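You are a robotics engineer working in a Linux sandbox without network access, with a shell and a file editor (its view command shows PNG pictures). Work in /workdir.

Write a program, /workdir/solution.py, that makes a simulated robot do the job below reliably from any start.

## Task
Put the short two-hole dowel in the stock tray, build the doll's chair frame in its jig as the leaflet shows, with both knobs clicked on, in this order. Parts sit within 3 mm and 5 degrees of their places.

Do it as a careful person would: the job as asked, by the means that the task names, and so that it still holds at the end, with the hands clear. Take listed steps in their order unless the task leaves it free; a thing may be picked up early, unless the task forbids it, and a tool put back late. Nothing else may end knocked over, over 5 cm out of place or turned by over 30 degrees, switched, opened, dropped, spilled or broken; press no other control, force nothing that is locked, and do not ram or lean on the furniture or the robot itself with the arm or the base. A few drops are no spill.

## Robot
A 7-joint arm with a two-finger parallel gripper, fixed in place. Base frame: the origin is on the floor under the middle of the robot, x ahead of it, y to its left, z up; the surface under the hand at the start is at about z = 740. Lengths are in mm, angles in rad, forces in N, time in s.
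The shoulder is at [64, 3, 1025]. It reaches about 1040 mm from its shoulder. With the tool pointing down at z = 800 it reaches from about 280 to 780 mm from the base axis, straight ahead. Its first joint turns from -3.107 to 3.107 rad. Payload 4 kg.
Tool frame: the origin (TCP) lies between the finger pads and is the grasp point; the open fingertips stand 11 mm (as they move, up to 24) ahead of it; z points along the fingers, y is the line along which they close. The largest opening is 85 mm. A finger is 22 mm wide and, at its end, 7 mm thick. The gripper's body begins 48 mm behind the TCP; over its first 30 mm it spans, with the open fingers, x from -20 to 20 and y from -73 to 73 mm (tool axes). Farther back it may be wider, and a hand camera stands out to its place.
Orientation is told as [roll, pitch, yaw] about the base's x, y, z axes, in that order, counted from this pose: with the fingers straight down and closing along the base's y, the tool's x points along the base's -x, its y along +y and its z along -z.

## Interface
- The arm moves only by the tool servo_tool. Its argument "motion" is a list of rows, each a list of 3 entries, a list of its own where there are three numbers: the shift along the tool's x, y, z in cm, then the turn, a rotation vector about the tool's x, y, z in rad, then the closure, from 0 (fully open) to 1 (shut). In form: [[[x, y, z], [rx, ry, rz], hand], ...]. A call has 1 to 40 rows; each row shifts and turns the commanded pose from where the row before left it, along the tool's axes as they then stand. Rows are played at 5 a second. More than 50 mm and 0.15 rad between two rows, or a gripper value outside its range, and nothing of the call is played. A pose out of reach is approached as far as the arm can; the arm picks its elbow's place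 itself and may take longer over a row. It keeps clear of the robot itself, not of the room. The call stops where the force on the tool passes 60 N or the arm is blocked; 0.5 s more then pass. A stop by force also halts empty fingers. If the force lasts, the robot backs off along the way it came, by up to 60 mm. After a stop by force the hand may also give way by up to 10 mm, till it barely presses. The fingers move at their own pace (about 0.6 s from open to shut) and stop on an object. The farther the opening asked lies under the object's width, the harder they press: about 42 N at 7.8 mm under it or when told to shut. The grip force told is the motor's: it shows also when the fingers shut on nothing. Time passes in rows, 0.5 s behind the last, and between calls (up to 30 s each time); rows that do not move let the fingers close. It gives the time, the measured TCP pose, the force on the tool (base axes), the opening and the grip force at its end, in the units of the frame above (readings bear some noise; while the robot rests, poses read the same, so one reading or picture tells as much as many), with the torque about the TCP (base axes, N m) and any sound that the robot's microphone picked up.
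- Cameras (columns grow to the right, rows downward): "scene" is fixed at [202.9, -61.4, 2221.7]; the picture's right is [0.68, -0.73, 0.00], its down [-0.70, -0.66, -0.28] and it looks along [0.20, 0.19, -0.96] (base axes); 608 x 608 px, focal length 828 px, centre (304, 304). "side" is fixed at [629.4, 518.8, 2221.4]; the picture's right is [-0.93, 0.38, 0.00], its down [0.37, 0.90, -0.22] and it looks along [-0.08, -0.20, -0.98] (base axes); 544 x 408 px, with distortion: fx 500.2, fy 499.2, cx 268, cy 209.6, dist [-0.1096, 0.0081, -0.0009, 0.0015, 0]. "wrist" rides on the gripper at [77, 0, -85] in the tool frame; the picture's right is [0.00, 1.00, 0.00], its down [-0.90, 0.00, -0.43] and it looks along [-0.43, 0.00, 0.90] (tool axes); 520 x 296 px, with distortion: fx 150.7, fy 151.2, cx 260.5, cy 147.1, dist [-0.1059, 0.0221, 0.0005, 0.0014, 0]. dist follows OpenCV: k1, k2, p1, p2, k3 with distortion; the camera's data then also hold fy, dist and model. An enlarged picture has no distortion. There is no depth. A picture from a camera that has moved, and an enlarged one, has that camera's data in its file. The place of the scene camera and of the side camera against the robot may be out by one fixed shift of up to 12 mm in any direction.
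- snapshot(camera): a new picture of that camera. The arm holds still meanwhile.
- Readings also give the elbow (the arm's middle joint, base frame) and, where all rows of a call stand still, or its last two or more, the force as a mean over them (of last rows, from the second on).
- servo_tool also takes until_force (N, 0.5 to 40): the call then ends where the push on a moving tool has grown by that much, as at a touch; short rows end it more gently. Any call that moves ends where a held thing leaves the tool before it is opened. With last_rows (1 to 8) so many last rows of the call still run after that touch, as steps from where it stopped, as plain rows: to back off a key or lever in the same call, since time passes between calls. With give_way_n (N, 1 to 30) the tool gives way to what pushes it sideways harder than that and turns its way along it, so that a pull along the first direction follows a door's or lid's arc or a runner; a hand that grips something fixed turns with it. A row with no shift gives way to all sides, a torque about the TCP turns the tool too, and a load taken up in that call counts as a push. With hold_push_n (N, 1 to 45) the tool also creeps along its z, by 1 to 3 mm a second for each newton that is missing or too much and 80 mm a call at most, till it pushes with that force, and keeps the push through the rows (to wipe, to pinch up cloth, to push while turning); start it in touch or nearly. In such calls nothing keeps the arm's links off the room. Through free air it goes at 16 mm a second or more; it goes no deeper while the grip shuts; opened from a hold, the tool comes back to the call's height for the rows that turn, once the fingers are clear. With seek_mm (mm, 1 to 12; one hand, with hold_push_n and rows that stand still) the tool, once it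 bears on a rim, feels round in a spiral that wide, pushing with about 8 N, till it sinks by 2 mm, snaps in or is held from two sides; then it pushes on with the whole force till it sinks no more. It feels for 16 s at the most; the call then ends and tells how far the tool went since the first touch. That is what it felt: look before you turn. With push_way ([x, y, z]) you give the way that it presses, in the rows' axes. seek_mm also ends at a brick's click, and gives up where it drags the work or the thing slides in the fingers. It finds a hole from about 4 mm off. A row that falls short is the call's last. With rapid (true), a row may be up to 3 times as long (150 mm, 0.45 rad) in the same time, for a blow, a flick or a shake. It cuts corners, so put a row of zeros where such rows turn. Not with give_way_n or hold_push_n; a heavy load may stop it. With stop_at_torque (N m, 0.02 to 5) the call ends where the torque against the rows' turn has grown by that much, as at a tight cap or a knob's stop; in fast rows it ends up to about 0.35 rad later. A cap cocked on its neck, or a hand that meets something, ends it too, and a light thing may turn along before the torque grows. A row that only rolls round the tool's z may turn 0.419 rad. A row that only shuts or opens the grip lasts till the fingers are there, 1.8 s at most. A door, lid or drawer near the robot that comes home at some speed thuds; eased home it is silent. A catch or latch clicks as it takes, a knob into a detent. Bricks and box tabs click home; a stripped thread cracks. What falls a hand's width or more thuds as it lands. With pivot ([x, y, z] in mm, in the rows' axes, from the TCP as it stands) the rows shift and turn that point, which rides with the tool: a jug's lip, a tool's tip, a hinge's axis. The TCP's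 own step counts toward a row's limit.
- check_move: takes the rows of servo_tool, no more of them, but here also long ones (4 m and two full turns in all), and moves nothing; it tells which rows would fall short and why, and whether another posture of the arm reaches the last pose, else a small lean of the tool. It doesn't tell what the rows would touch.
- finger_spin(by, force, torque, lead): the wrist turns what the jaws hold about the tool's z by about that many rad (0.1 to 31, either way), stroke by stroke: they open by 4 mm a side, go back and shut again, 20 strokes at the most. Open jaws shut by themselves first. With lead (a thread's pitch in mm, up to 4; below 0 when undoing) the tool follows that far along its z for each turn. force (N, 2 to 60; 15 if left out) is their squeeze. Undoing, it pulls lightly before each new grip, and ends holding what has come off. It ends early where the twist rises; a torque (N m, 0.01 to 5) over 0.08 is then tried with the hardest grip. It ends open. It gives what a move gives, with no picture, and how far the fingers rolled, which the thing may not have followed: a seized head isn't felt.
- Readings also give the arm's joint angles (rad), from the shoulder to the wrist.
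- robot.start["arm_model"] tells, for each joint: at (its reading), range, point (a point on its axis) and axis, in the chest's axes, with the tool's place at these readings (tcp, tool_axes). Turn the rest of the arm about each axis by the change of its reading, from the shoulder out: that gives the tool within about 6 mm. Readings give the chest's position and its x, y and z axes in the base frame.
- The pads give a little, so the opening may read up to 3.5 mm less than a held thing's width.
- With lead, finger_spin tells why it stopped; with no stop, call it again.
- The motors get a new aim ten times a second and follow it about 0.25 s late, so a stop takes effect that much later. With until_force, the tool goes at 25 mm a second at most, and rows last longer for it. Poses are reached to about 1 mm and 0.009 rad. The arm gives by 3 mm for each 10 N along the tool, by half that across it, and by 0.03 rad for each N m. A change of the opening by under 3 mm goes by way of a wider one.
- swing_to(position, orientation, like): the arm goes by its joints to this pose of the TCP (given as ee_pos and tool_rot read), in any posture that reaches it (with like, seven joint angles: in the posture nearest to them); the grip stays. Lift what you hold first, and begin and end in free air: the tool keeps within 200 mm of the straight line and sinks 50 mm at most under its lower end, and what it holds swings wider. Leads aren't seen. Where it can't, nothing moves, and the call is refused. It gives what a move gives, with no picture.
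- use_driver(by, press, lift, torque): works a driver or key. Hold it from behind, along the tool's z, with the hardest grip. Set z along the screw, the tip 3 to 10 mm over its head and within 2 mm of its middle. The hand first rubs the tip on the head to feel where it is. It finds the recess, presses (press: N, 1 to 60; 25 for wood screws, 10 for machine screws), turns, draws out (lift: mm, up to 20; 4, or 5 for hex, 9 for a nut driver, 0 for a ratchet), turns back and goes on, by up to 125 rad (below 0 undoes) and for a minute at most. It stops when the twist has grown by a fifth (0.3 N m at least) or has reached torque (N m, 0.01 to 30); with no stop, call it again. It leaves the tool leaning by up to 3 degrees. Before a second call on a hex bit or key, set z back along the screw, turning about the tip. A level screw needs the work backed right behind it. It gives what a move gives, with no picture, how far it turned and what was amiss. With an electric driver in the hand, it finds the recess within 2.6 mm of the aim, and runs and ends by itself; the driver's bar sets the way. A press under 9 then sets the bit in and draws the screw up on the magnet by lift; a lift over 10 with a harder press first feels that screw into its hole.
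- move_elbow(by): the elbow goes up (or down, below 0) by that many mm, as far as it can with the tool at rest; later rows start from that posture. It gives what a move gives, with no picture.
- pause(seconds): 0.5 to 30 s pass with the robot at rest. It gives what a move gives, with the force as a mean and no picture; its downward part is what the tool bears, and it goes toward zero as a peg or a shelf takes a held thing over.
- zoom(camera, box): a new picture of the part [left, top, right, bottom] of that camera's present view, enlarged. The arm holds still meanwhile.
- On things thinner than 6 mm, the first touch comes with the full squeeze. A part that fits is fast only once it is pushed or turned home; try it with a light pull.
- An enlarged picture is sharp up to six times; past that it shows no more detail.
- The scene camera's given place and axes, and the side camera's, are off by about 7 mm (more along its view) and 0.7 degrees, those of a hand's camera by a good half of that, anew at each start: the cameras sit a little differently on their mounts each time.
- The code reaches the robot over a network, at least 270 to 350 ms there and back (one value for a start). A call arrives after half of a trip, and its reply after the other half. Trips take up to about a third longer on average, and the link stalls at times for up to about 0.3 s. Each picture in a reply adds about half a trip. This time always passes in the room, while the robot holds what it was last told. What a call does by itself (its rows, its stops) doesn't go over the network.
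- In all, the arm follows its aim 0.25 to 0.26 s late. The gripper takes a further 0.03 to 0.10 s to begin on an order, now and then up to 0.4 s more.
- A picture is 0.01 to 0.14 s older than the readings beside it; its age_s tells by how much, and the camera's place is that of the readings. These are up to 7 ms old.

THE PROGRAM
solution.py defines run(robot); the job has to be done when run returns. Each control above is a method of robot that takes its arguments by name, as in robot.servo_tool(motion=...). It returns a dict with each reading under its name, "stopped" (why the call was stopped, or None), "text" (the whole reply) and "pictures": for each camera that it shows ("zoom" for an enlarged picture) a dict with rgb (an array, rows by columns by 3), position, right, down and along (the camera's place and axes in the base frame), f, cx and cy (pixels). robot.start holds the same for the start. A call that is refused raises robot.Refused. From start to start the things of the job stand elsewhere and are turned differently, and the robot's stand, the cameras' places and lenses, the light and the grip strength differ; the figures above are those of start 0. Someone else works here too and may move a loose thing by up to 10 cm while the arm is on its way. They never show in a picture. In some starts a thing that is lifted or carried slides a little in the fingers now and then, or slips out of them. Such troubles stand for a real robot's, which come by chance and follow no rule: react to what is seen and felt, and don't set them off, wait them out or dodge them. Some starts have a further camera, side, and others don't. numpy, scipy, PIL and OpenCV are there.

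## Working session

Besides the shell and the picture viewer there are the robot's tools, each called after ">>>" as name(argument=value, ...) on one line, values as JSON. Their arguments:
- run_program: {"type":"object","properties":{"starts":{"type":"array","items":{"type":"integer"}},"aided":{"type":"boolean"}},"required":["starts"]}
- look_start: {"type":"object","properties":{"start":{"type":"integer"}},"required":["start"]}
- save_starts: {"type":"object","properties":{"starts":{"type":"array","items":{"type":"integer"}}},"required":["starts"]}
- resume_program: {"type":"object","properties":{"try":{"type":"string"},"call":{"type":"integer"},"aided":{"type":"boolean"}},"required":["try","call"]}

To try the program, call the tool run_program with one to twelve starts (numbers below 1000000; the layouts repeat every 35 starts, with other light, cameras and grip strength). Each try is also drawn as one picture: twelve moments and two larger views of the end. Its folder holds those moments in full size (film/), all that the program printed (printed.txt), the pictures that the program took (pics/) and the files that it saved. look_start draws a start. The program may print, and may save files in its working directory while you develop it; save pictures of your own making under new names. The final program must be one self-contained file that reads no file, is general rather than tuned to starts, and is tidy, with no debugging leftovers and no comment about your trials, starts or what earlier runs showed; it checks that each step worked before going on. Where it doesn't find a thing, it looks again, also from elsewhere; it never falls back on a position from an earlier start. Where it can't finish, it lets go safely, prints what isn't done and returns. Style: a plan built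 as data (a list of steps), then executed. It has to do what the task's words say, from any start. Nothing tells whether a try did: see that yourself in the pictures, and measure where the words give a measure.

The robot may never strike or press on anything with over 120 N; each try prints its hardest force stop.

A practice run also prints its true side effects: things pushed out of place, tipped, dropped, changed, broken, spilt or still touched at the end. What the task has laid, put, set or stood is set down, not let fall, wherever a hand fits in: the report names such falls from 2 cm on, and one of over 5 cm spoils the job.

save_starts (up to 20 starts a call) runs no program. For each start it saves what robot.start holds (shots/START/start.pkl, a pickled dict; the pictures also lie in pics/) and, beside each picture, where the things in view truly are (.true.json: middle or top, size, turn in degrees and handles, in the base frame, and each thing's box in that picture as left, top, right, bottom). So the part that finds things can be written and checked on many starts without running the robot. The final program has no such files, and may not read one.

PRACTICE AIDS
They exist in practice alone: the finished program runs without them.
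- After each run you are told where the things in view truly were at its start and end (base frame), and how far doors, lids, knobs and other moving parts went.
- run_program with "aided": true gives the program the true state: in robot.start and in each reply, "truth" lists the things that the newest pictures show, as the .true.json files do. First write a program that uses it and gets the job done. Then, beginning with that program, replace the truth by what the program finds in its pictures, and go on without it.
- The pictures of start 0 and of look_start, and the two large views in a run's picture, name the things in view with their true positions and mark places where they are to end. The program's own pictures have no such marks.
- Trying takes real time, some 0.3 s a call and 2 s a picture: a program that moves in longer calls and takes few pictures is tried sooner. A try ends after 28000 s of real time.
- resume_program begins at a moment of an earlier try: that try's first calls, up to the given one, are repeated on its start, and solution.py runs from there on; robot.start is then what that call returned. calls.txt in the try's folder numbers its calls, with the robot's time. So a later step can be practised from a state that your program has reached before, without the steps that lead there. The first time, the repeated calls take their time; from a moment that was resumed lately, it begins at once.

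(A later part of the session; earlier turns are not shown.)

```bash
cd /workdir && cat src/40_shapes.py src/50_vision.py | head -330
```

```text
# ---------------------------------------------------------------- what the things look like

TABLE_Z = 740.0
TABLE_DEPTH = (660.0, 740.0)
SOCKET_X = 88.0
OUTER_HOLE_X = 119.0
JIG_HALF, JIG_HEIGHT = (124.8, 35.0), 26.0
SOCKET_FLOOR = 6.0
RAIL_RADIUS, RAIL_HALF = 12.5, 140.0
ROD_RADIUS, ROD_HALF, ROD_FOOT = 6.0, 101.0, 26.0
BORE_RADIUS = 6.6
KNOB_RADIUS, KNOB_BORE = 11.0, 12.0
RACK_TOP = 12.0
TRAY_HALF, TRAY_HEIGHT, TRAY_FLOOR, TRAY_WALL = (165.0, 40.0), 30.0, 5.0, 7.0
CIRCLE = np.linspace(0, 2 * np.pi, 48, endpoint=False)


@dataclass(eq=False)
class Shape:
    """A thing in its own axes. Round things have their axis along z."""
    name: str
    colour: str
    hulls: list  # convex pieces, each as its corner points
    marks: list = field(default_factory=list)  # (closed curve, the way it faces, +1 if bright inside)
    radius: float = 0.0
    half: float = 0.0

    @property
    def least_width(self):
        return 2 * min(self.radius, self.half)


def ring(radius, z, x=0.0, y=0.0):
    return np.column_stack([x + radius * np.cos(CIRCLE), y + radius * np.sin(CIRCLE), np.full(len(CIRCLE), z)])


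def turned(radius, low, high, bevel=0.0):
    return np.vstack([ring(radius - bevel, low), ring(radius, low + bevel),
                      ring(radius, high - bevel), ring(radius - bevel, high)])


def corners(low, high):
    return np.array(list(product(*zip(low, high))), float)


def rounded(low, high, radius):
    ball = np.array([way for way in product((-1, 0, 1), repeat=3) if any(way)])
    return (corners(np.add(low, radius), np.subtract(high, radius))[:, None] + radius * unit(ball)).reshape(-1, 3)


def bore_mouths(half, radius=BORE_RADIUS):
    return [(ring(radius, side * half), side * UP, -1) for side in (1, -1)]


def cross_holes(places):
    """The mouths of holes drilled along x through a rail."""
    y, z = BORE_RADIUS * np.cos(CIRCLE), BORE_RADIUS * np.sin(CIRCLE)
    return [(np.column_stack([side * np.sqrt(RAIL_RADIUS ** 2 - y * y), y, z + end * place]),
             np.array([side, 0, 0]), -1) for place in places for end in (1, -1) for side in (1, -1)]


def bead(name, colour):
    barrel = np.vstack([ring(13 - 3.9 * z * z, 11 * z) for z in np.linspace(-1, 1, 11)])
    return Shape(name, colour, [barrel], bore_mouths(11), 13, 11)


BAR = Shape("rail or dowel", "pale", [turned(RAIL_RADIUS, -RAIL_HALF, RAIL_HALF, 1)], [], RAIL_RADIUS, RAIL_HALF)
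RAIL = replace(BAR, name="rail", marks=cross_holes([SOCKET_X, OUTER_HOLE_X]))
DOWEL = replace(BAR, name="dowel", marks=cross_holes([SOCKET_X]))
ROD = Shape("rod", "pale", [turned(KNOB_RADIUS, -ROD_HALF, ROD_FOOT - ROD_HALF, 1.5),
                            turned(ROD_RADIUS, ROD_FOOT - ROD_HALF, ROD_HALF, 1.5)], [], ROD_RADIUS, ROD_HALF)
ROD_TIP = Shape("rod's tip", "pale", [turned(ROD_RADIUS, 2 * ROD_HALF - 35, 2 * ROD_HALF, 1.5)])
ORANGE_BEAD, GREEN_BEAD = bead("orange bead", "orange"), bead("green bead", "green")
SLEEVE = Shape("sleeve", "pale", [turned(12, -34, 34, 0.5)], bore_mouths(34, 6.8), 12, 34)
KNOB = Shape("knob", "pale", [turned(KNOB_RADIUS, -12, 12, 1.6)], bore_mouths(12)[1:], KNOB_RADIUS, 12)
JIG = Shape("jig", "brown", [corners((-JIG_HALF[0], -JIG_HALF[1], 0), (*JIG_HALF, JIG_HEIGHT))],
            [(ring(11.25, JIG_HEIGHT, x), UP, -1) for x in (-SOCKET_X, SOCKET_X)]
            + [(ring(4.2, JIG_HEIGHT, x, y), UP, 1) for x in (-50, 50) for y in (-22, 22)])
TRAY = Shape("tray", "teal", [rounded((-TRAY_HALF[0], -TRAY_HALF[1], 0), (*TRAY_HALF, TRAY_HEIGHT), 4)])
RACK = Shape("rack", "ochre", [corners((x - 7, -124, 0), (x + 7, 124, 17)) for x in (-55, 55)]
             + [corners((-48, -6, 0), (48, 6, 6))])
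LEAFLET = Shape("leaflet", "pale", [np.array([(x, y, z) for x in (-210, 210)
                                              for y, z in ((0, 0), (153, 265), (193, 0))], float)])


@dataclass(eq=False)
class Thing:
    shape: Shape
    pose: Pose
    fixed: bool = False  # built in, or put away

    def solids(self):
        if self.shape.radius:
            return [Drum(self.pose, length(hull[:, :2]).max(), hull[:, 2].min(), hull[:, 2].max())
                    for hull in self.shape.hulls]
        if self.shape is TRAY:
            x, y = TRAY_HALF
            return [Block.box(self.pose, low, high) for low, high in (
                ((-x, -y, 0), (x, y, TRAY_FLOOR)),
                ((-x, -y, 0), (x, TRAY_WALL - y, TRAY_HEIGHT)), ((-x, y - TRAY_WALL, 0), (x, y, TRAY_HEIGHT)),
                ((-x, -y, 0), (TRAY_WALL - x, y, TRAY_HEIGHT)), ((x - TRAY_WALL, -y, 0), (x, y, TRAY_HEIGHT)))]
        blocks = [Block.box(self.pose, hull.min(0), hull.max(0)) for hull in self.shape.hulls]
        if self.shape is LEAFLET:
            return [blocks[0].cut(self.pose.p, self.pose.R @ unit([0, -265, 153]))]
        return blocks

    def distance(self, points):
        return np.min([solid.distance(points) for solid in self.solids()], axis=0)

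    def skin(self):
        """Balls (x, y, z, radius) that fill a round thing."""
        return np.array([(*self.pose.place((0, 0, z)), drum.radius + 1) for drum in self.solids()
                         for z in np.arange(drum.low + drum.radius, drum.high, drum.radius).clip(
                             max=drum.high - 0.8 * drum.radius)])


# ---------------------------------------------------------------- pictures

NEAREST = 15.0  # what is nearer to the camera is left out


def ramp(value, zero, one):
    return np.clip((value - zero) / (one - zero), 0, 1)


class View:
    """An undistorted picture, the camera's pose (right, down, along) and what the hand hides."""

    def __init__(self, picture, tool, opening, mount):
        self.rgb, self.tool, self.opening = picture["rgb"], tool, opening
        self.f, self.centre = picture["f"], np.array([picture["cx"], picture["cy"]]) - 0.5
        self.light = cv2.GaussianBlur(self.rgb.astype(np.float32) + 8, (0, 0), 0.6)
        self.colours = {}
        self.mount_camera(mount)

    def mount_camera(self, mount):
        self.camera = self.tool @ mount
        hulls = [corners(*box) for box in finger_boxes(self.opening) + [((-20, -73, -100), (20, 73, -55))]]
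        hulls += [np.vstack([hulls[knuckle], corners((-14, 20 * side, -60), (14, 73 * side, -52))])
                  for knuckle, side in ((2, 1), (5, -1))]
        self.hidden = self.cover([self.tool.place(hull) for hull in hulls], 1.0)

    def project(self, points):
        local = self.camera.local(points)
        return self.f * local[..., :2] / np.maximum(local[..., 2:], 1) + self.centre

    def depth(self, points):
        return self.camera.local(points)[..., 2]

    def ahead(self, hull):
        """Points that span the part of a convex solid which is in front of the camera."""
        depth = self.depth(hull) - NEAREST
        front, back = depth > 0, depth <= 0
        share = depth[front, None] / (depth[front, None] - depth[back])
        cuts = hull[front, None] + share[..., None] * (hull[back] - hull[front, None])
        return np.vstack([hull[front], cuts.reshape(-1, 3)])

    def cover(self, hulls, margin):
        """The pixels that these convex solids cover, widened by the margin in mm."""
        mask = np.zeros(self.rgb.shape[:2], np.uint8)
        for hull in filter(len, map(self.ahead, hulls)):
            outline = cv2.convexHull(self.project(hull).clip(-3e4, 3e4).round().astype(np.int32))
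            cv2.fillConvexPoly(mask, outline, 1)
            cv2.polylines(mask, [outline], True, 1, int(min(1 + 2 * margin * self.f / self.depth(hull).max(), 60)))
        return mask

    def read(self, image, pixels, outside=0.0):
        grid = np.asarray(pixels, np.float32).clip(-9, 9999).reshape(-1, pixels.shape[-2], 2)
        values = cv2.remap(image, grid, None, cv2.INTER_LINEAR, borderValue=(outside,) * 4)
        return values.reshape(pixels.shape[:-1] + image.shape[2:])

    def sees(self, pixels, hidden):
        return self.read(np.float32(hidden), pixels, outside=1.0) < 0.01

    def learn_colours(self, table_points, hidden):
        """Sorts the pixels by how their colour differs from the table's."""
        pixels = self.project(table_points)
        logs = np.log(self.light - 4)
        samples = self.read(logs, pixels)[self.sees(pixels, hidden)]
        if len(samples) < 30:
            raise Trouble("the table is not in the picture")
        brightness = samples.mean(1)
        relative = logs - np.median(samples[brightness < np.percentile(brightness, 25) + 0.3], axis=0)
        red, green, blue = np.moveaxis(relative, -1, 0)
        warm, yellow, light = red - green, green - blue, relative.max(-1)
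        self.colours = {
            "dark": ramp(light, 0.5, 0.3) * ramp(np.hypot(warm, yellow), 0.24, 0.16),
            "pale": ramp(light, 0.3, 0.6) * ramp(warm, 0.27, 0.19) * ramp(warm, -0.2, -0.1) * ramp(yellow, 0.42, 0.3),
            "brown": ramp(warm, 0.14, 0.2) * ramp(warm, 0.55, 0.45) * ramp(yellow - warm, 0.12, 0.04),
            "ochre": ramp(yellow, 0.18, 0.26) * ramp(warm, 0.05, 0.12) * ramp(yellow - warm, 0, 0.06),
            "orange": ramp(warm, 0.3, 0.45) * ramp(yellow, 0.15, 0.3),
            "green": ramp(warm, 0, -0.12) * ramp(yellow, 0.1, 0.22),
            "teal": ramp(warm, -0.2, -0.35) * ramp(yellow, 0.2, 0.1)}


# ---------------------------------------------------------------- measuring: fitting outlines to edges

def along_polygon(points, pixels, size, most):
    """Evenly spread points of a closed polygon in a picture of this size, with its outward normals."""
    sides = np.roll(pixels, -1, 0) - pixels
    sizes = np.maximum(length(sides), 1e-6)
    run = np.append(0, np.cumsum(sizes))
    count = int(max(run[-1] / 3, 16))
    wanted = (np.arange(count) + 0.5) / count * run[-1]
    index = np.searchsorted(run, wanted) - 1
    share = ((wanted - run[index]) / sizes[index])[:, None]
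    shown = np.flatnonzero((np.abs((pixels[index] + share * sides[index]) / size - 0.5) < 0.5).all(1))
    shown = shown[np.linspace(0, len(shown) - 1, min(len(shown), most)).astype(int)]
    index, share = index[shown], share[shown]
    area = np.sum(pixels[:, 0] * sides[:, 1] - pixels[:, 1] * sides[:, 0])
    normals = np.sign(area) * sides[index, ::-1] * [1, -1] / sizes[index, None]
    return points[index], np.roll(points, -1, 0)[index], share, normals


def outline(view, shape, pose):
    """Points of the shape's visible edges in its own axes, their normals and their polarity."""
    def picture_of(curve):
        return view.project(pose.place(curve)).astype(np.float32)

    def sampled(curve, polarity, most):
        a, b, share, normals = along_polygon(curve, picture_of(curve), view.rgb.shape[1::-1], most)
        weight = share * view.depth(pose.place(a))[:, None]
        points = a + (b - a) * weight / (weight + (1 - share) * view.depth(pose.place(b))[:, None])
        return np.column_stack([points, normals, np.full(len(points), polarity)])

    def inside(samples, curves, margin):
        return np.array([any(cv2.pointPolygonTest(polygon, tuple(pixel), True) >= margin for polygon in curves)
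                         for pixel in picture_of(samples[:, :3])], bool)

    hulls = [pose.local(view.ahead(pose.place(hull))) for hull in shape.hulls]
    rims = [hull[cv2.convexHull(picture_of(hull), returnPoints=False)[:, 0]] for hull in hulls if len(hull) > 3]
    found = [np.zeros((0, 6))]
    for rim in rims:
        samples = sampled(rim, 0, 240)
        found.append(samples[~inside(samples, [picture_of(other) for other in rims if other is not rim], -1)])
    eye = pose.local(view.camera.p)
    marks = [(curve, unit(eye - curve.mean(0)) @ facing, polarity) for curve, facing, polarity in shape.marks
             if view.depth(pose.place(curve)).min() > NEAREST]
    near = [picture_of(curve) for curve, facing, _ in marks if facing > 0.45]
    for curve, facing, polarity in marks:
        if facing > 0.45:
            found.append(sampled(curve, polarity, 60))
        elif facing < -0.85 and near:  # a bore's far mouth shows through the near one
            samples = sampled(curve, 0, 60)
            found.append(samples[inside(samples, near, 4)])
    found = np.vstack(found)
    return found[:, :3], found[:, 3:5], found[:, 5]


def edges(view, shape, pose, reach, hidden):
    """The outline's points and normals, and the nearest edges: place, distinctness, +1 if bright inside."""
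    points, normals, polarity = outline(view, shape, pose)
    if not len(points):
        return points, normals, normals, polarity, polarity
    pixels = view.project(pose.place(points))
    span = max(2.0, reach * view.f / np.median(view.depth(pose.place(points))))
    offsets = np.arange(-np.ceil(2 * span) - 2, np.ceil(2 * span) + 3) / 2
    scans = pixels[:, None] + offsets[:, None] * normals[:, None]
    free = view.sees(scans, hidden)
    if shape in (TRAY, RACK):
        tones = view.read(3 * view.colours[shape.colour], scans)[..., None]
    else:
        tones = view.read(view.light, scans, outside=128.0)
        tones /= 2 * np.sqrt(tones.mean((1, 2), keepdims=True))
        tones += 1.5 * (tones - tones.mean(2, keepdims=True))  # differences of hue count for more
    change = tones[:, 2:] - tones[:, :-2]
    strength = length(change) * (free[:, 2:] & free[:, :-2])
    darkens = change.sum(-1) < 0
    strength *= np.where(polarity[:, None] == 0, np.where(darkens, 1, 0.6), darkens == (polarity[:, None] > 0))
    before, here, after = strength[:, :-2], strength[:, 1:-1], strength[:, 2:]
    score = here * (here >= before) * (here > after) * np.exp(-0.5 * (offsets[2:-2] / span) ** 2)
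    pick = np.arange(len(points)), score.argmax(1)
    bend = np.minimum(before[pick] + after[pick] - 2 * here[pick], -1e-6)
    shift = offsets[2:-2][pick[1]] + 0.25 * ((before[pick] - after[pick]) / bend).clip(-1, 1)
    middle = len(offsets) // 2
    seen = free[:, middle - 3:middle + 4].all(1)
    return (points[seen], normals[seen], (pixels + shift[:, None] * normals)[seen],
            ramp(score[pick], 0.3, 1.2)[seen], np.where(darkens[:, 1:-1][pick], 1.0, -1.0)[seen])


@dataclass
class Fit:
    pose: Pose
    support: float  # the share of the visible outline that lies on edges
    count: int


def fit(views, shape, pose, spread, reach=6.0, axes=np.eye(3), hidden=None):
    """Moves the shape until its outline lies on the pictures' edges.

    spread: how far it may be expected to shift along and turn about the columns of axes.
    What is bright may also look swollen in each view, by a fraction of a pixel.
    """
    hidden = hidden or [view.hidden for view in views]
    swells = [np.hypot(0.5, 0.2 * view.f / length(pose.p - view.camera.p)) for view in views]
    spread = np.append(np.maximum(spread, 1e-5), swells)
    moved = np.zeros(len(spread))
    for window in np.geomspace(reach, min(reach, 0.7), 6):
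        found = [edges(view, shape, pose, window, mask) for view, mask in zip(views, hidden)]
        if sum(len(points) for points, *_ in found) < 10:
            return Fit(pose, 0.0, 0)
        for _ in range(3):
            rows, misses, weights, agree = [], [], [], []
            for number, (view, (points, normals, targets, distinct, bright)) in enumerate(zip(views, found)):
                world = pose.place(points)
                local = view.camera.local(world)
                scale = view.f / local[:, 2]
                push = np.column_stack([normals, -np.sum(normals * local[:, :2], 1) / local[:, 2]])
                push = scale[:, None] * push @ view.camera.R.T
                swell = bright[:, None] * np.eye(len(views))[number]
                miss = np.sum(normals * (targets - view.project(world)), 1) - swell @ moved[6:]
                tolerance = np.maximum(0.35 * window * scale, 0.8)
                rows.append(np.hstack([push @ axes, np.cross(world - pose.p, push) @ axes, swell]))
                misses.append(miss)
                weights.append(distinct / (1 + (miss / tolerance) ** 2) ** 2 / (2 * tolerance) ** 2)
                agree.append((distinct > 0.3) & (np.abs(miss) < np.maximum(0.7 * scale, 1.3)))
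            rows, misses, weights = np.vstack(rows), np.concatenate(misses), np.concatenate(weights)
            step = np.linalg.solve(rows.T * weights @ rows + np.diag(spread ** -2),
                                   rows.T * weights @ misses - moved / spread ** 2)
            moved += step
            pose = Pose(pose.p + axes @ step[:3], turn(axes @ step[3:6]) @ pose.R)
    agree = np.concatenate(agree)
    return Fit(pose, agree.mean(), len(agree))


# ---------------------------------------------------------------- finding: searching maps of the table

@dataclass
class Table:
```

```bash
cd /workdir && cat src/40_shapes.py src/50_vision.py | tail -n +331
```

```text
    pose: Pose  # its middle, with x to the right and y away from the robot
    half: np.ndarray

    def grid(self, height, cell):
        x, y = np.meshgrid(*(np.arange(-h, h, cell) for h in self.half))
        return self.pose.place(np.stack([x, y, np.full(x.shape, height)], -1))

    def around(self, point, half):
        return Table(Pose(np.append(point[:2], self.pose.p[2]), self.pose.R), np.array([half, half], float))

    def carries(self, points, margin):
        return (np.abs(self.pose.local(points)[..., :2]) < self.half - margin).all(-1)

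    def walls(self):
        """Whatever stands at the table's sides and back, taken as walls."""
        return [half_space(self.pose.place(side * (*self.half, 0)), -self.pose.R @ side)
                for side in np.array([(1, 0, 0), (-1, 0, 0), (0, 1, 0)])]


def colour_map(views, hidden, colour, grid, unseen):
    """How much of the colour the views show at each grid point."""
    total, count = np.zeros(grid.shape[:2]), np.zeros(grid.shape[:2])
    for view, mask in zip(views, hidden):
        pixels = view.project(grid)
        weight = view.sees(pixels, mask) * unit(view.camera.p - grid)[..., 2] ** 2
        total += weight * view.read(view.colours[colour], pixels)
        count += weight
    return np.float32((total + 1e-6 * unseen) / (count + 1e-6))


def rims(view, grid):
    """Where the table's dark surface ends, going right, back, left and forward from the grid's middle."""
    pixels, band = view.project(grid), 3
    picture = view.read(np.dstack([np.log(view.light), view.colours["dark"]]), pixels)
    seen = view.sees(pixels, view.hidden)
    for quarter in range(4):
        part, known = (np.rot90(image, quarter)[:, len(grid) // 2:] for image in (picture, seen))
        inner, outer = part[:, :-band], part[:, band:]
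        step = ramp(length(outer[..., :3] - inner[..., :3]), 0.2, 0.5) * known[:, :-band] * known[:, band:]
        dark_beyond = ndimage.uniform_filter1d(part[..., 3] * known, 16, axis=1, origin=-8)[:, band:]
        yield step * inner[..., 3] * (1 - 0.8 * dark_beyond)


def find_table(views, near, base):
    """The table's top, by the long straight rims round a point on it."""
    cell = 5.0

    def rectangle(azimuth):
        area = Table(Pose(near, frame_on(UP, level(azimuth))), np.array([900.001, 900.001]))
        grid = area.grid(0, cell)
        profiles = np.max([list(rims(view, grid)) for view in views], axis=0).sum(1)
        profiles[:, :12] = 0
        runs = (np.arange(profiles.shape[1]) + 1.5) * cell
        depths = runs[:, None] + runs
        pairs = (np.sqrt(profiles[1][:, None] + 3) * np.sqrt(profiles[3] + 3)
                 * (depths > TABLE_DEPTH[0]) * (depths < TABLE_DEPTH[1]))
        back, front = runs[list(np.unravel_index(pairs.argmax(), pairs.shape))]
        right, left = runs[profiles[::2].argmax(1)]
        middle = area.pose.place(((right - left) / 2, (back - front) / 2, 0))
        size = np.array([right + left, back + front])
        return profiles[::2].max(1).sum() + 2 * pairs.max(), Table(Pose(middle, area.pose.R), size / 2)

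    azimuth = azimuth_of(near - base) - np.pi / 2
    for offsets in (np.arange(-45, 46, 3), np.arange(-2, 2.1, 0.5)):
        azimuth = max(azimuth + offsets * DEG, key=lambda a: rectangle(a)[0])
    return rectangle(azimuth)[1]


def find_leaflet(views, table):
    """The leaflet, by its foot: a straight rim of its width, dark in front and pale behind."""
    cell = 4.0
    grid, hidden = table.grid(0, cell), [view.hidden for view in views]
    pale = colour_map(views, hidden, "pale", grid, 0.0)
    window = Table(Pose(np.zeros(3), table.pose.R), np.array([260.001, 260.001])).grid(0, cell)
    options = []
    for azimuth in azimuth_of(table.pose.R[:, 0]) + np.arange(-30, 31, 2) * DEG:
        x, y, _ = np.moveaxis(standing(azimuth).local(window), -1, 0)
        board = (np.abs(x) < 210) & (y > 0) & (y < 30)
        border = (np.abs(x) < 240) & (y > -16) & (y < 12) & ~board
        score = cv2.filter2D(pale, -1, np.float32(board / board.sum() - border / border.sum()))
        options.append((score.max(), standing(azimuth).shifted(grid.reshape(-1, 3)[score.argmax()])))
    score, pose = max(options, key=lambda option: option[0])
    return pose if score > 0.4 else None


def find_holes(views, hidden, pose):
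    """Tells a rail from the dowel by its holes; returns the shape and its pose with x along them."""
    rolls = np.arange(0, 360, 4) * DEG
    places = np.array([SOCKET_X, -SOCKET_X, OUTER_HOLE_X, -OUTER_HOLE_X])
    spots = np.array([(0, 0), (0.33, 0), (-0.33, 0), (0, 4), (0, -4), (0, 13), (0, -13)])
    angle, z = np.broadcast_arrays(rolls[:, None, None] + spots[:, 0], places[:, None] + spots[:, 1])
    normals = np.stack([np.cos(angle), np.sin(angle), 0 * z], -1)
    points = pose.place(RAIL_RADIUS * normals + z[..., None] * UP)
    total, count = np.zeros(z.shape[:2]), np.zeros(z.shape[:2])
    for view, mask in zip(views, hidden):
        pixels = view.project(points)
        facing = np.sum(unit(view.camera.p - points) * (normals @ pose.R.T), -1)[..., 0]
        weight = view.sees(pixels, mask).all(-1) * ramp(facing, 0.35, 0.7) * view.f / length(view.camera.p - pose.p)
        tones = view.read(view.light[..., 0], pixels) + 1
        total += weight * (1 - tones[..., :5].mean(-1) / tones[..., 5:].min(-1)).clip(0)
        count += weight
    total, count = (sums.reshape(2, -1, 2, 2).sum((0, 3)) for sums in (total, count))
    inner, outer = (total / (count + 0.1)).T
    best = ndimage.uniform_filter1d(inner + outer, 3, mode="wrap").argmax()
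    if inner[best] < 0.2:
        return BAR, pose
    return RAIL if outer[best] > 0.4 * inner[best] else DOWEL, Pose(pose.p, pose.R @ turn(rolls[best] * UP))


def lying(azimuth, height):
    """A round thing's pose above a table point, lying along the azimuth with its x axis up."""
    return Pose(height * UP, frame_on(level(azimuth), UP))


def standing(azimuth=0.0, height=0.0):
    return Pose(height * UP, frame_on(UP, level(azimuth)))


def search(views, hidden, table, shape, stances, heights, count):
    """The best places for the shape in any of the stances, judged by level cuts through it."""
    extent = length(np.vstack(shape.hulls)).max()
    cell = 2.0 if extent < 50 else 3.0 if shape.radius else 4.0
    maps = [colour_map(views, hidden, shape.colour, table.grid(height, cell), 0.3) - 0.3 for height in heights]
    size = int((extent + 12) / cell)
    window = Table(Pose(np.zeros(3), table.pose.R), np.array([size * cell] * 2) + 1e-3)
    best, which = np.full(maps[0].shape, -1.0), np.zeros(maps[0].shape, int)
    for number, stance in enumerate(stances):
        cuts = []
        for height, amount in zip(heights, maps):
            inside = ndimage.binary_fill_holes(Thing(shape, stance).distance(window.grid(height, cell)) <= 0)
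            gap = ndimage.distance_transform_edt(~inside) * cell
            border = (gap > 3) & (gap < 9)
            kernel = np.float32(inside / inside.sum() - 0.8 * border / border.sum())
            cuts.append(cv2.filter2D(amount, -1, kernel, borderType=cv2.BORDER_CONSTANT))
        score = (np.min(cuts, axis=0) + np.mean(cuts, axis=0)) / 2
        which[score > best] = number
        best = np.maximum(best, score)
    peaks = np.argwhere((best == ndimage.maximum_filter(best, 15)) & (best > 0.15))
    peaks = peaks[np.argsort(-best[tuple(peaks.T)])][:count]
    places = table.grid(0, cell)
    return [(best[y, x], stances[which[y, x]].shifted(places[y, x])) for y, x in peaks]


def resting_ways(shape):
    """Groups of stances in which the shape may be found, each with the heights to cut it at."""
    half_turn = np.arange(0, 180, 3) * DEG
    if shape in (JIG, TRAY, RACK):
        return [([standing(azimuth) for azimuth in half_turn], [shape.hulls[0][:, 2].max() - 5])]
    if shape.half > 100:
        azimuths = np.arange(0, 360, 3) * DEG if shape is ROD else half_turn
        return [([lying(azimuth, height) for azimuth in azimuths], [height])
                for height in (max(shape.radius, 9), RACK_TOP + shape.radius)]
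    ways = [([standing(0, shape.half)], shape.half * np.array([0.5, 1.5]))]
    if shape is SLEEVE:
        ways.append(([lying(azimuth, shape.radius) for azimuth in half_turn[::4]], [shape.radius]))
    return ways


def refit(views, hidden, shape, pose, reach, rise=None):
    """Fits a resting thing that may be off by about reach, and by about rise in height."""
    rise = reach / 2 if rise is None else rise
    if shape.radius and abs(pose.axis[2]) < 0.9:
        yaw = 0.1 if shape.half > 100 else 0.3
        spread = (rise, reach, reach, yaw, rise / shape.half, 0.2)
        return fit(views, shape, pose, np.array(spread), reach, frame_on(pose.axis, UP), hidden)
    spread = (reach, reach, rise, 0, 0, 0) if shape.radius else (reach, reach, 0, 0, 0, 0.05)
    return fit(views, shape, pose, np.array(spread), reach, np.eye(3), hidden)


def fit_held(views, shape, pose):
    """Fits a thing between the pads. It is taken to have slid or swung only if that fits clearly better."""
    tool = views[0].tool
    axes = frame_on(pose.axis, -np.cross(tool.R[:, 1], pose.axis))
    best = fit(views, shape, pose, np.array([0.4, 0.3, 0.6, 0.003, 0.006, 0.08]), 1.5, axes)
    a_little = ([(0, 0, 0), (0, 5, 0), (0, -5, 0), (0, 0, 0.12), (0, 0, -0.12)]
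                + [(slide, 0, 0) for slide in (5, -5, 11, -11, 18, -18)])
    a_lot = product((0, 10, -10), (0,), np.outer(np.arange(0.24, 0.9, 0.12), (1, -1)).ravel())
    for good_enough, changes in ((0.93, a_little), (0.7, a_lot)):
        if best.support > good_enough:
            break
        fits = []
        for slide, sag, swing in changes:
            start = pose.shifted(axes @ (sag, 0, slide)).swung(tool.place(18 * UP), swing * axes[:, 1])
            fits.append(fit(views, shape, start, np.array([2.5, 0.3, 4, 0.003, 0.06, 0.15]), 4,
                            turn(swing * axes[:, 1]) @ axes))
        moved = max(fits, key=lambda found: found.count * (found.support - 0.4))
        best = moved if moved.support > best.support + 0.06 else best
    return best


def colour_share(views, hidden, shape, pose):
    """How much of the shape's visible silhouette has its colour, and that silhouette's area in mm2."""
    amount = seen = 0.0
    for view, mask in zip(views, hidden):
        inside = view.cover([pose.place(hull) for hull in shape.hulls], 0) > mask
        scale = (view.depth(pose.p) / view.f) ** 2
        amount += view.colours[shape.colour][inside].sum() * scale
        seen += inside.sum() * scale
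    return amount / max(seen, 1), seen


def rides_along(before, after, points, hidden):
    """Whether what lay at these points has kept its place in the picture rather than on the table."""
    here, there = before.project(points), after.project(points)
    seen = before.sees(here, hidden) & after.sees(there, hidden)
    riding, resting = (np.abs(after.read(after.light, pixels) - before.read(before.light, here))[seen].sum()
                       for pixels in (here, there))
    return riding < resting


def alternatives(shape, pose):
    """The poses that a rough one may stand for: long parts slid along, short ones tumbled."""
    if shape.half > 100:
        return [pose.shifted(slide * pose.axis) for slide in (0, -12, 12)]
    if not 0 < shape.half < 20:
        return [pose]
    azimuths = np.arange(0, 360 if shape is KNOB else 180, 30) * DEG
    foot = pose.p - shape.half * UP
    return ([pose] + [lying(azimuth, shape.radius).shifted(foot) for azimuth in azimuths]
            + [pose @ END_FOR_END] * (shape is KNOB))


def at_rest(views, hidden, table, shape, pose):
    """The pose made exact in height and lean, if it is nearly that of a thing on the table or the rack."""
    if not shape.radius:
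        return pose
    upright = abs(pose.axis[2]) > 0.9
    rests = [shape.half] if upright else [RACK_TOP + shape.radius] + [shape.radius] * (shape is not ROD)
    for height in table.pose.p[2] + np.array(rests):
        if abs(pose.p[2] - height) + (0 if upright else abs(pose.axis[2]) * shape.half) < 3.5:
            axis = UP * pose.axis if upright else pose.axis * (1 - UP)
            exact = Pose(np.append(pose.p[:2], height), frame_on(axis, pose.R[:, 0]))
            return refit(views, hidden, shape, exact, 3, rise=0).pose
    return pose


def locate(views, hidden, table, area, shape):
    """The pose of the best match for the shape in an area of the table, or None."""
    x, y = table.half
    top = table.pose.place(corners((14 - x, -y, 0), (x - 14, y - 14, 0)))  # clear of the walls
    elsewhere = [mask | (1 - view.cover([top], 0)) for view, mask in zip(views, hidden)]
    area = Table(area.pose, area.half + 20)
    best, least = None, 1.2
    for stances, heights in resting_ways(shape):
        for score, rough in search(views, elsewhere, area, shape, stances, heights, 4 if shape.radius else 1):
            if score + 1 <= least and shape is not RACK:
                break
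            if shape is JIG:
                return rough if score > 0.3 else None
            if shape is RACK:
                return refit(views, hidden, shape, rough, 6).pose
            matches = [refit(views, hidden, shape, refit(views, hidden, shape, pose, 9).pose, 4)
                       for pose in alternatives(shape, rough)]
            match = max(matches, key=lambda option: option.count * (option.support - 0.6))
            if (score + match.support > least and match.count > 14 and match.support > 0.6
                    and colour_share(views, hidden, shape, match.pose)[0] > 0.4):
                best, least = match.pose, score + match.support
    return best and at_rest(views, hidden, table, shape, best)
```

```bash
cd /workdir && cat src/60_bench.py
```

```text
# ---------------------------------------------------------------- knowing the bench

WHOLE_PICTURE = (0.0, 0.0, 1.0, 1.0)
PAST_THE_FINGERS = (0.2, 0.0, 0.8, 0.58)
SIGHT = unit([-0.1, 0.0, 1.0])  # in tool axes: the middle of what the camera sees past the fingers
BARS = (BAR, RAIL, DOWEL)
STOCK = ((TRAY, 1), (BAR, 3), (ROD, 2), (RACK, 1), (ORANGE_BEAD, 2), (GREEN_BEAD, 2), (SLEEVE, 2), (KNOB, 2))


class Eye:
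    """The hand camera."""

    def __init__(self, robot, arm):
        self.robot, self.arm = robot, arm
        self.lens = robot.start["pictures"]["wrist"]
        self.size = np.array(self.lens["rgb"].shape[1::-1], float)
        axes = frame_on(self.lens["along"], self.lens["right"])
        self.mount = arm.pose.inverse() @ Pose(self.lens["position"], axes)

    def shoot(self, box):
        picture = self.robot.zoom(camera="wrist", box=(np.tile(self.size, 2) * box).tolist())["pictures"]["zoom"]
        return View(picture, self.arm.pose, self.arm.opening, self.mount)

    def close_up(self, points, margin):
        """A picture that takes in the points with a margin in mm round them."""
        local = (self.arm.pose @ self.mount).local(np.reshape(points, (-1, 3)))
        local[:, 2] = np.maximum(local[:, 2], NEAREST)
        local = (local[:, None] + corners((-margin, -margin, 0), (margin, margin, 0))).reshape(-1, 3)
        flat = local[:, :2] / local[:, 2:]
        square = np.minimum(np.sum(flat ** 2, 1, keepdims=True), 3)
        k1, k2 = self.lens["dist"][:2]
        pixels = flat * (1 + k1 * square + k2 * square ** 2) * self.lens["f"] + (self.lens["cx"], self.lens["cy"])
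        low, high = (pixels / self.size).clip(0, 1).min(0), (pixels / self.size).clip(0, 1).max(0)
        half = max((high - low).max() / 2, 1 / 12)
        middle = ((low + high) / 2).clip(half, 1 - half)
        return self.shoot(np.clip([*(middle - half), *(middle + half)], 0, 1))

    def aimed_at(self, target, distance, R):
        return Pose(target - R @ (distance * SIGHT + self.mount.p), R)

    def calibrate(self, sightings):
        """Finds the camera's true place on the hand, and the jig's, from where each view shows the jig."""
        jig = standing(azimuth_of(sightings[0][1].R[:, 0])).shifted(sightings[0][1].p)
        found = [(view, edges(view, JIG, pose, 0.7, view.hidden)) for view, pose in sightings]

        def guess(x):
            return self.mount @ Pose(x[:3], turn(x[3:6])), Pose(jig.p + x[6:9], turn(x[9] * UP) @ jig.R)

        def misses(x):
            mount, pose = guess(x)
            result = []
            for view, (points, normals, targets, distinct, _) in found:
                view.camera = view.tool @ mount
                result.append(distinct * np.sum(normals * (targets - view.project(pose.place(points))), 1))
            return np.concatenate(result + [x[:6] / (8, 8, 8, 0.015, 0.015, 0.015)])

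        rough = least_squares(misses, np.zeros(10), x_scale="jac").x
        self.mount, pose = guess(least_squares(misses, rough, loss="soft_l1", f_scale=0.3, x_scale="jac").x)
        return pose


@dataclass
class Way:
    """A pose that the arm can take, the posture for it and what it costs."""
    pose: Pose
    posture: np.ndarray
    cost: float


class Bench:
    """The table and what is on it, and the arm's way round it."""

    def __init__(self, robot):
        self.arm = Arm(robot)
        self.eye = Eye(robot, self.arm)
        self.scene = robot.start["pictures"]["scene"]
        self.table = self.jig = None
        self.things = []
        self.load = None  # the thing in the fingers, with its pose in tool axes
        self.headroom = TABLE_Z + 200  # what has not been seen is taken to reach this high

    def loose(self, *shapes):
        return [thing for thing in self.things if thing.shape in shapes and not thing.fixed]

    def solids(self, *ignored):
        return (self.table.walls() if self.table else []) + [
            solid for thing in self.things if thing not in ignored for solid in thing.solids()]

    def travel(self, ways):
        """Goes by the cheapest of the ways that has a clear route, and returns it."""
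        skin = np.vstack([hand_skin(self.arm.opening)] + ([self.load.skin()] if self.load else []))
        solids = self.solids() + [half_space(self.headroom * UP, UP)]
        if self.arm.room(self.arm.q[None], skin, solids)[0] < 10:
            self.arm.edge_away(skin, solids)
        ways = sorted(ways, key=lambda way: way.cost + EFFORT * self.arm.effort(way.posture))
        for way in islice((way for way in ways if self.arm.room(way.posture[None], skin, solids)[0] > 10), 40):
            route = self.arm.route(way.posture, skin, solids)
            if route and self.arm.swing(route, way.pose):
                return way
        raise Trouble("there is no clear way to go")

    def go_to_one_of(self, poses, costs):
        p, R = np.array([[pose.p] for pose in poses]), np.array([[pose.R] for pose in poses])
        self.travel([Way(poses[index], q[0], costs[index] + cost) for index, q, cost in self.arm.postures(p, R)])
        self.arm.rest()

    def look_from(self, target, distance, slant=0.0, azimuth=None):
        """Brings the camera to look at the target, about as far and as tilted as asked."""
        poses, costs = [], []
        for heading, tilt, stretch in product(np.arange(-180, 180, 15) * DEG, np.arange(-15, 61, 15) * DEG,
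                                              (1, 1.25, 1.6)):
            poses.append(self.eye.aimed_at(target, distance * stretch, hand_frame(heading, tilt)))
            astray = 0 if azimuth is None else angle_between(level(heading), level(azimuth))
            costs.append(5 * abs(tilt - slant) + 4 * (stretch - 1) + 1.5 * astray)
        self.go_to_one_of(poses, costs)

    def look_at_frame(self, slant):
        """Brings the camera over the jig, with the jig lying across the picture."""
        across, middle = azimuth_of(self.jig.pose.R[:, 1]), self.jig.pose.place(2 * ROD_HALF * UP)
        choices = list(product((0, np.pi), (0, -25 * DEG, 25 * DEG), (0, 15 * DEG)))
        self.go_to_one_of([self.eye.aimed_at(middle, 195, hand_frame(across + half_turn + swerve, slant + tilt))
                           for half_turn, swerve, tilt in choices],
                          [1.4 * abs(swerve) + 1.2 * tilt for _, swerve, tilt in choices])

    def coloured(self, view):
        hulls = [thing.pose.place(hull) for thing in self.things for hull in thing.shape.hulls]
        view.learn_colours(self.table.grid(0, 6), view.hidden | view.cover(hulls, 2.0))
        return view

    def masks(self, views, thing=None):
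        """What hides or blurs this thing's outline in each view; without a thing, all that is known."""
        def matters(other, hull, view):
            if thing is None:
                return other.shape not in (JIG, TRAY)
            if other.shape in (JIG, TRAY, LEAFLET):
                return other.distance(np.linspace(view.camera.p, thing.pose.p, 100)).min() < 6
            same_wood = thing.shape is KNOB and other.shape is RAIL
            return same_wood or hull[:, 2].max() > thing.pose.p[2] + 5

        others = [(other, other.pose.place(hull)) for other in self.things if other is not thing
                  for hull in other.shape.hulls]
        carried = [self.load.pose.place(hull) for hull in self.load.shape.hulls] if self.load else []
        return [view.hidden | view.cover([hull for other, hull in others if matters(other, hull, view)]
                                         + [view.tool.place(hull) for hull in carried], 1.0) for view in views]

    def survey(self):
        """Finds everything on the table, and calibrates the camera on the way."""
        views = self.find_bearings() + self.jig_views() + self.table_views()
        self.calibrate(views)
        leaflet = self.loose(LEAFLET)[0]
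        leaflet.pose = find_leaflet(views, self.table) or leaflet.pose
        self.take_stock(views, self.table)
        self.headroom = self.table.pose.p[2] + 55

    def find_bearings(self):
        """Finds table, leaflet and jig from high above the place that the scene camera is aimed at."""
        eye, along = self.scene["position"], self.scene["along"]
        near = eye + along * (TABLE_Z - eye[2]) / along[2]
        base = self.arm.kin.shoulder
        outward = azimuth_of(near - base)
        for reach, sideways in ((460, 0), (400, 0.2), (500, -0.2)):
            views = []
            place = base + reach * level(outward + sideways) + (TABLE_Z + 340 - base[2]) * UP
            for tilt in (0.55, 0.2):
                self.go_to_one_of([Pose(place, hand_frame(outward, tilt))], [0])
                view = self.eye.shoot(WHOLE_PICTURE)
                view.learn_colours(Table(Pose(near, np.eye(3)), np.array([220, 220])).grid(0, 10), view.hidden)
                views.append(view)
            table = find_table(views, near, base)
            leaflet = find_leaflet(views, table)
            self.things = [Thing(LEAFLET, leaflet)] if leaflet else []
            jig = locate(views, self.masks(views), table, table, JIG)
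            if jig and leaflet and table.half.min() > 300:
                self.table, self.jig = table, Thing(JIG, jig, fixed=True)
                self.things.append(self.jig)
                self.headroom = TABLE_Z + 80
                return views
        raise Trouble("table, leaflet and jig were not found")

    def jig_views(self):
        """Pictures of the jig from above and from two sides."""
        outward = azimuth_of(self.jig.pose.p - self.arm.kin.shoulder)
        views = []
        for heading, slant, distance in ((0, 0, 200), (-70, 45, 250), (70, 45, 250)):
            self.look_from(self.jig.pose.place(JIG_HEIGHT * UP), distance, slant * DEG, outward + heading * DEG)
            views.append(self.coloured(self.eye.close_up(self.jig.pose.place(JIG.hulls[0]), 15)))
        return views

    def table_views(self):
        """Pictures that cover the table."""
        views = []
        for x, y in ((-0.62, 0.25), (-0.62, -0.55), (0, -0.55), (0, 0.05), (0.62, 0.2), (0.62, -0.55)):
            self.look_from(self.table.pose.place((*(self.table.half * (x, y)), 0)), 380)
            views.append(self.coloured(self.eye.shoot(PAST_THE_FINGERS)))
        return views

    def views_round(self, place, distance, azimuth=None):
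        """Pictures of a place from above and from either side of the azimuth."""
        azimuth = azimuth_of(place - self.arm.kin.shoulder) if azimuth is None else azimuth
        views = []
        for slant, side in ((0, None), (30, 1), (30, -1)):
            self.look_from(place, distance, slant * DEG, side and azimuth + side * np.pi / 2)
            views.append(self.coloured(self.eye.shoot(PAST_THE_FINGERS)))
        return views

    def calibrate(self, views):
        """Calibrates the camera on all the views that show the jig well."""
        sightings = [(view, self.sight_jig(view)) for view in views]
        sightings = [(view, found.pose) for view, found in sightings if found.support > 0.7 and found.count > 80]
        if len(sightings) < 4:
            raise Trouble("the jig is not clear enough in the pictures to calibrate the camera on")
        self.jig.pose = self.eye.calibrate(sightings)
        self.table.pose.p[2] = self.jig.pose.p[2]
        for view in views:
            view.mount_camera(self.eye.mount)

    def sight_jig(self, view):
        stances = [standing(azimuth_of(self.jig.pose.R[:, 0]) + change * DEG) for change in range(-4, 5, 2)]
        found = search([view], [view.hidden], self.table.around(self.jig.pose.p, 170), JIG, stances, [24], 1)
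        spread = np.array([10, 10, 10, 0.02, 0.02, 0.03])
        return max((fit([view], JIG, pose, spread, reach) for pose in [self.jig.pose] + [p for _, p in found]
                    for reach in (4, 8)), key=lambda option: option.support * option.count)

    def missing(self):
        """The shapes of the things that should be on the table, but whose place is not known."""
        known = [thing.shape for thing in self.things + [self.load] if thing]
        known = [BAR if shape in BARS else shape for shape in known]
        return [shape for shape, count in STOCK for _ in range(count - known.count(shape))]

    def take_stock(self, views, area):
        """Adds the missing things that the views show in the area."""
        for shape in self.missing():
            pose = locate(views, self.masks(views), self.table, area, shape)
            if pose:
                thing = Thing(shape, pose)
                if shape is BAR:
                    thing.shape, thing.pose = find_holes(views, self.masks(views, thing), pose)
                self.things.append(thing)

    def tell_bars_apart(self):
        for bar in self.loose(BAR):
            views = self.views_round(bar.pose.p, 260, azimuth_of(bar.pose.axis))
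            hidden = self.masks(views, bar)
            bar.shape, bar.pose = find_holes(views, hidden, refit(views, hidden, BAR, bar.pose, 9).pose)

    def search_for(self, shape, place=None):
        """Looks for missing things of this shape, first round the place, then all over the table."""
        shape = BAR if shape in BARS else shape
        if place is not None and shape in self.missing():
            area = self.table.around(place, 260)
            self.take_stock(self.views_round(area.pose.p, 330), area)
        if shape in self.missing():
            self.take_stock(self.table_views(), self.table)

    def find_again(self, things):
        """Forgets where these things were and looks for them."""
        self.things = [thing for thing in self.things if thing not in things]
        for thing in things:
            self.search_for(thing.shape, thing.pose.p)

    def gone_from_view(self, but):
        """The loose things, but for one, that a picture from here shows to have left their places."""
        view = self.coloured(self.eye.shoot(WHOLE_PICTURE))
        gone = []
        for thing in self.loose(TRAY, *BARS, ROD, ORANGE_BEAD, GREEN_BEAD, SLEEVE, KNOB):
            share, seen = colour_share([view], self.masks([view], thing), thing.shape, thing.pose)
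            near = length(thing.pose.p - view.camera.p) < 400
            if near and seen > max(2 * thing.shape.radius * thing.shape.half, 250) and share < 0.25:
                gone.append(thing)
        return [thing for thing in gone if thing is not but]

    def measure(self, thing, play=0):
        """Fits a thing to a close picture from here; a lying one may have rolled by play."""
        view = self.eye.close_up(thing.pose.place(np.vstack(thing.shape.hulls)), 12 + play)
        views = [self.coloured(view) if thing.shape is TRAY else view]
        hidden = self.masks(views, thing)
        starts = [thing.pose.shifted(roll * thing.pose.R[:, 1]) for roll in range(-play, play + 1, 7)]
        return max((refit(views, hidden, thing.shape, start, 4, rise=0.3) for start in starts),
                   key=lambda found: found.support)

    def seen_in_place(self, thing, least_support, play=0):
        """The thing's pose measured anew, if a close picture shows it where it should be."""
        seen = self.measure(thing, play)
        return seen.pose if seen.support > least_support and length(seen.pose.p - thing.pose.p) < 5 + play else None

    def seen_to_be_gone(self, thing):
        """Whether the thing's place is in plain view from here, and the thing is not in it."""
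        seen = self.measure(thing)
        return seen.count > 80 and (seen.support < 0.5 or length(seen.pose.p - thing.pose.p) > 5)

    def confirm(self, thing):
        """Makes sure from here that the thing and its neighbours are where they were."""
        gone = self.gone_from_view(but=thing)
        pose = self.seen_in_place(thing, 0.5 if thing.shape is TRAY else 0.8)
        if not pose:
            gone.insert(0, thing)
        if gone:
            self.find_again(gone)
            raise Trouble("the %s was not where it had been" % gone[0].shape.name)
        if thing.shape is not TRAY:  # the load hides too much of the tray to measure it better than before
            thing.pose = pose
```

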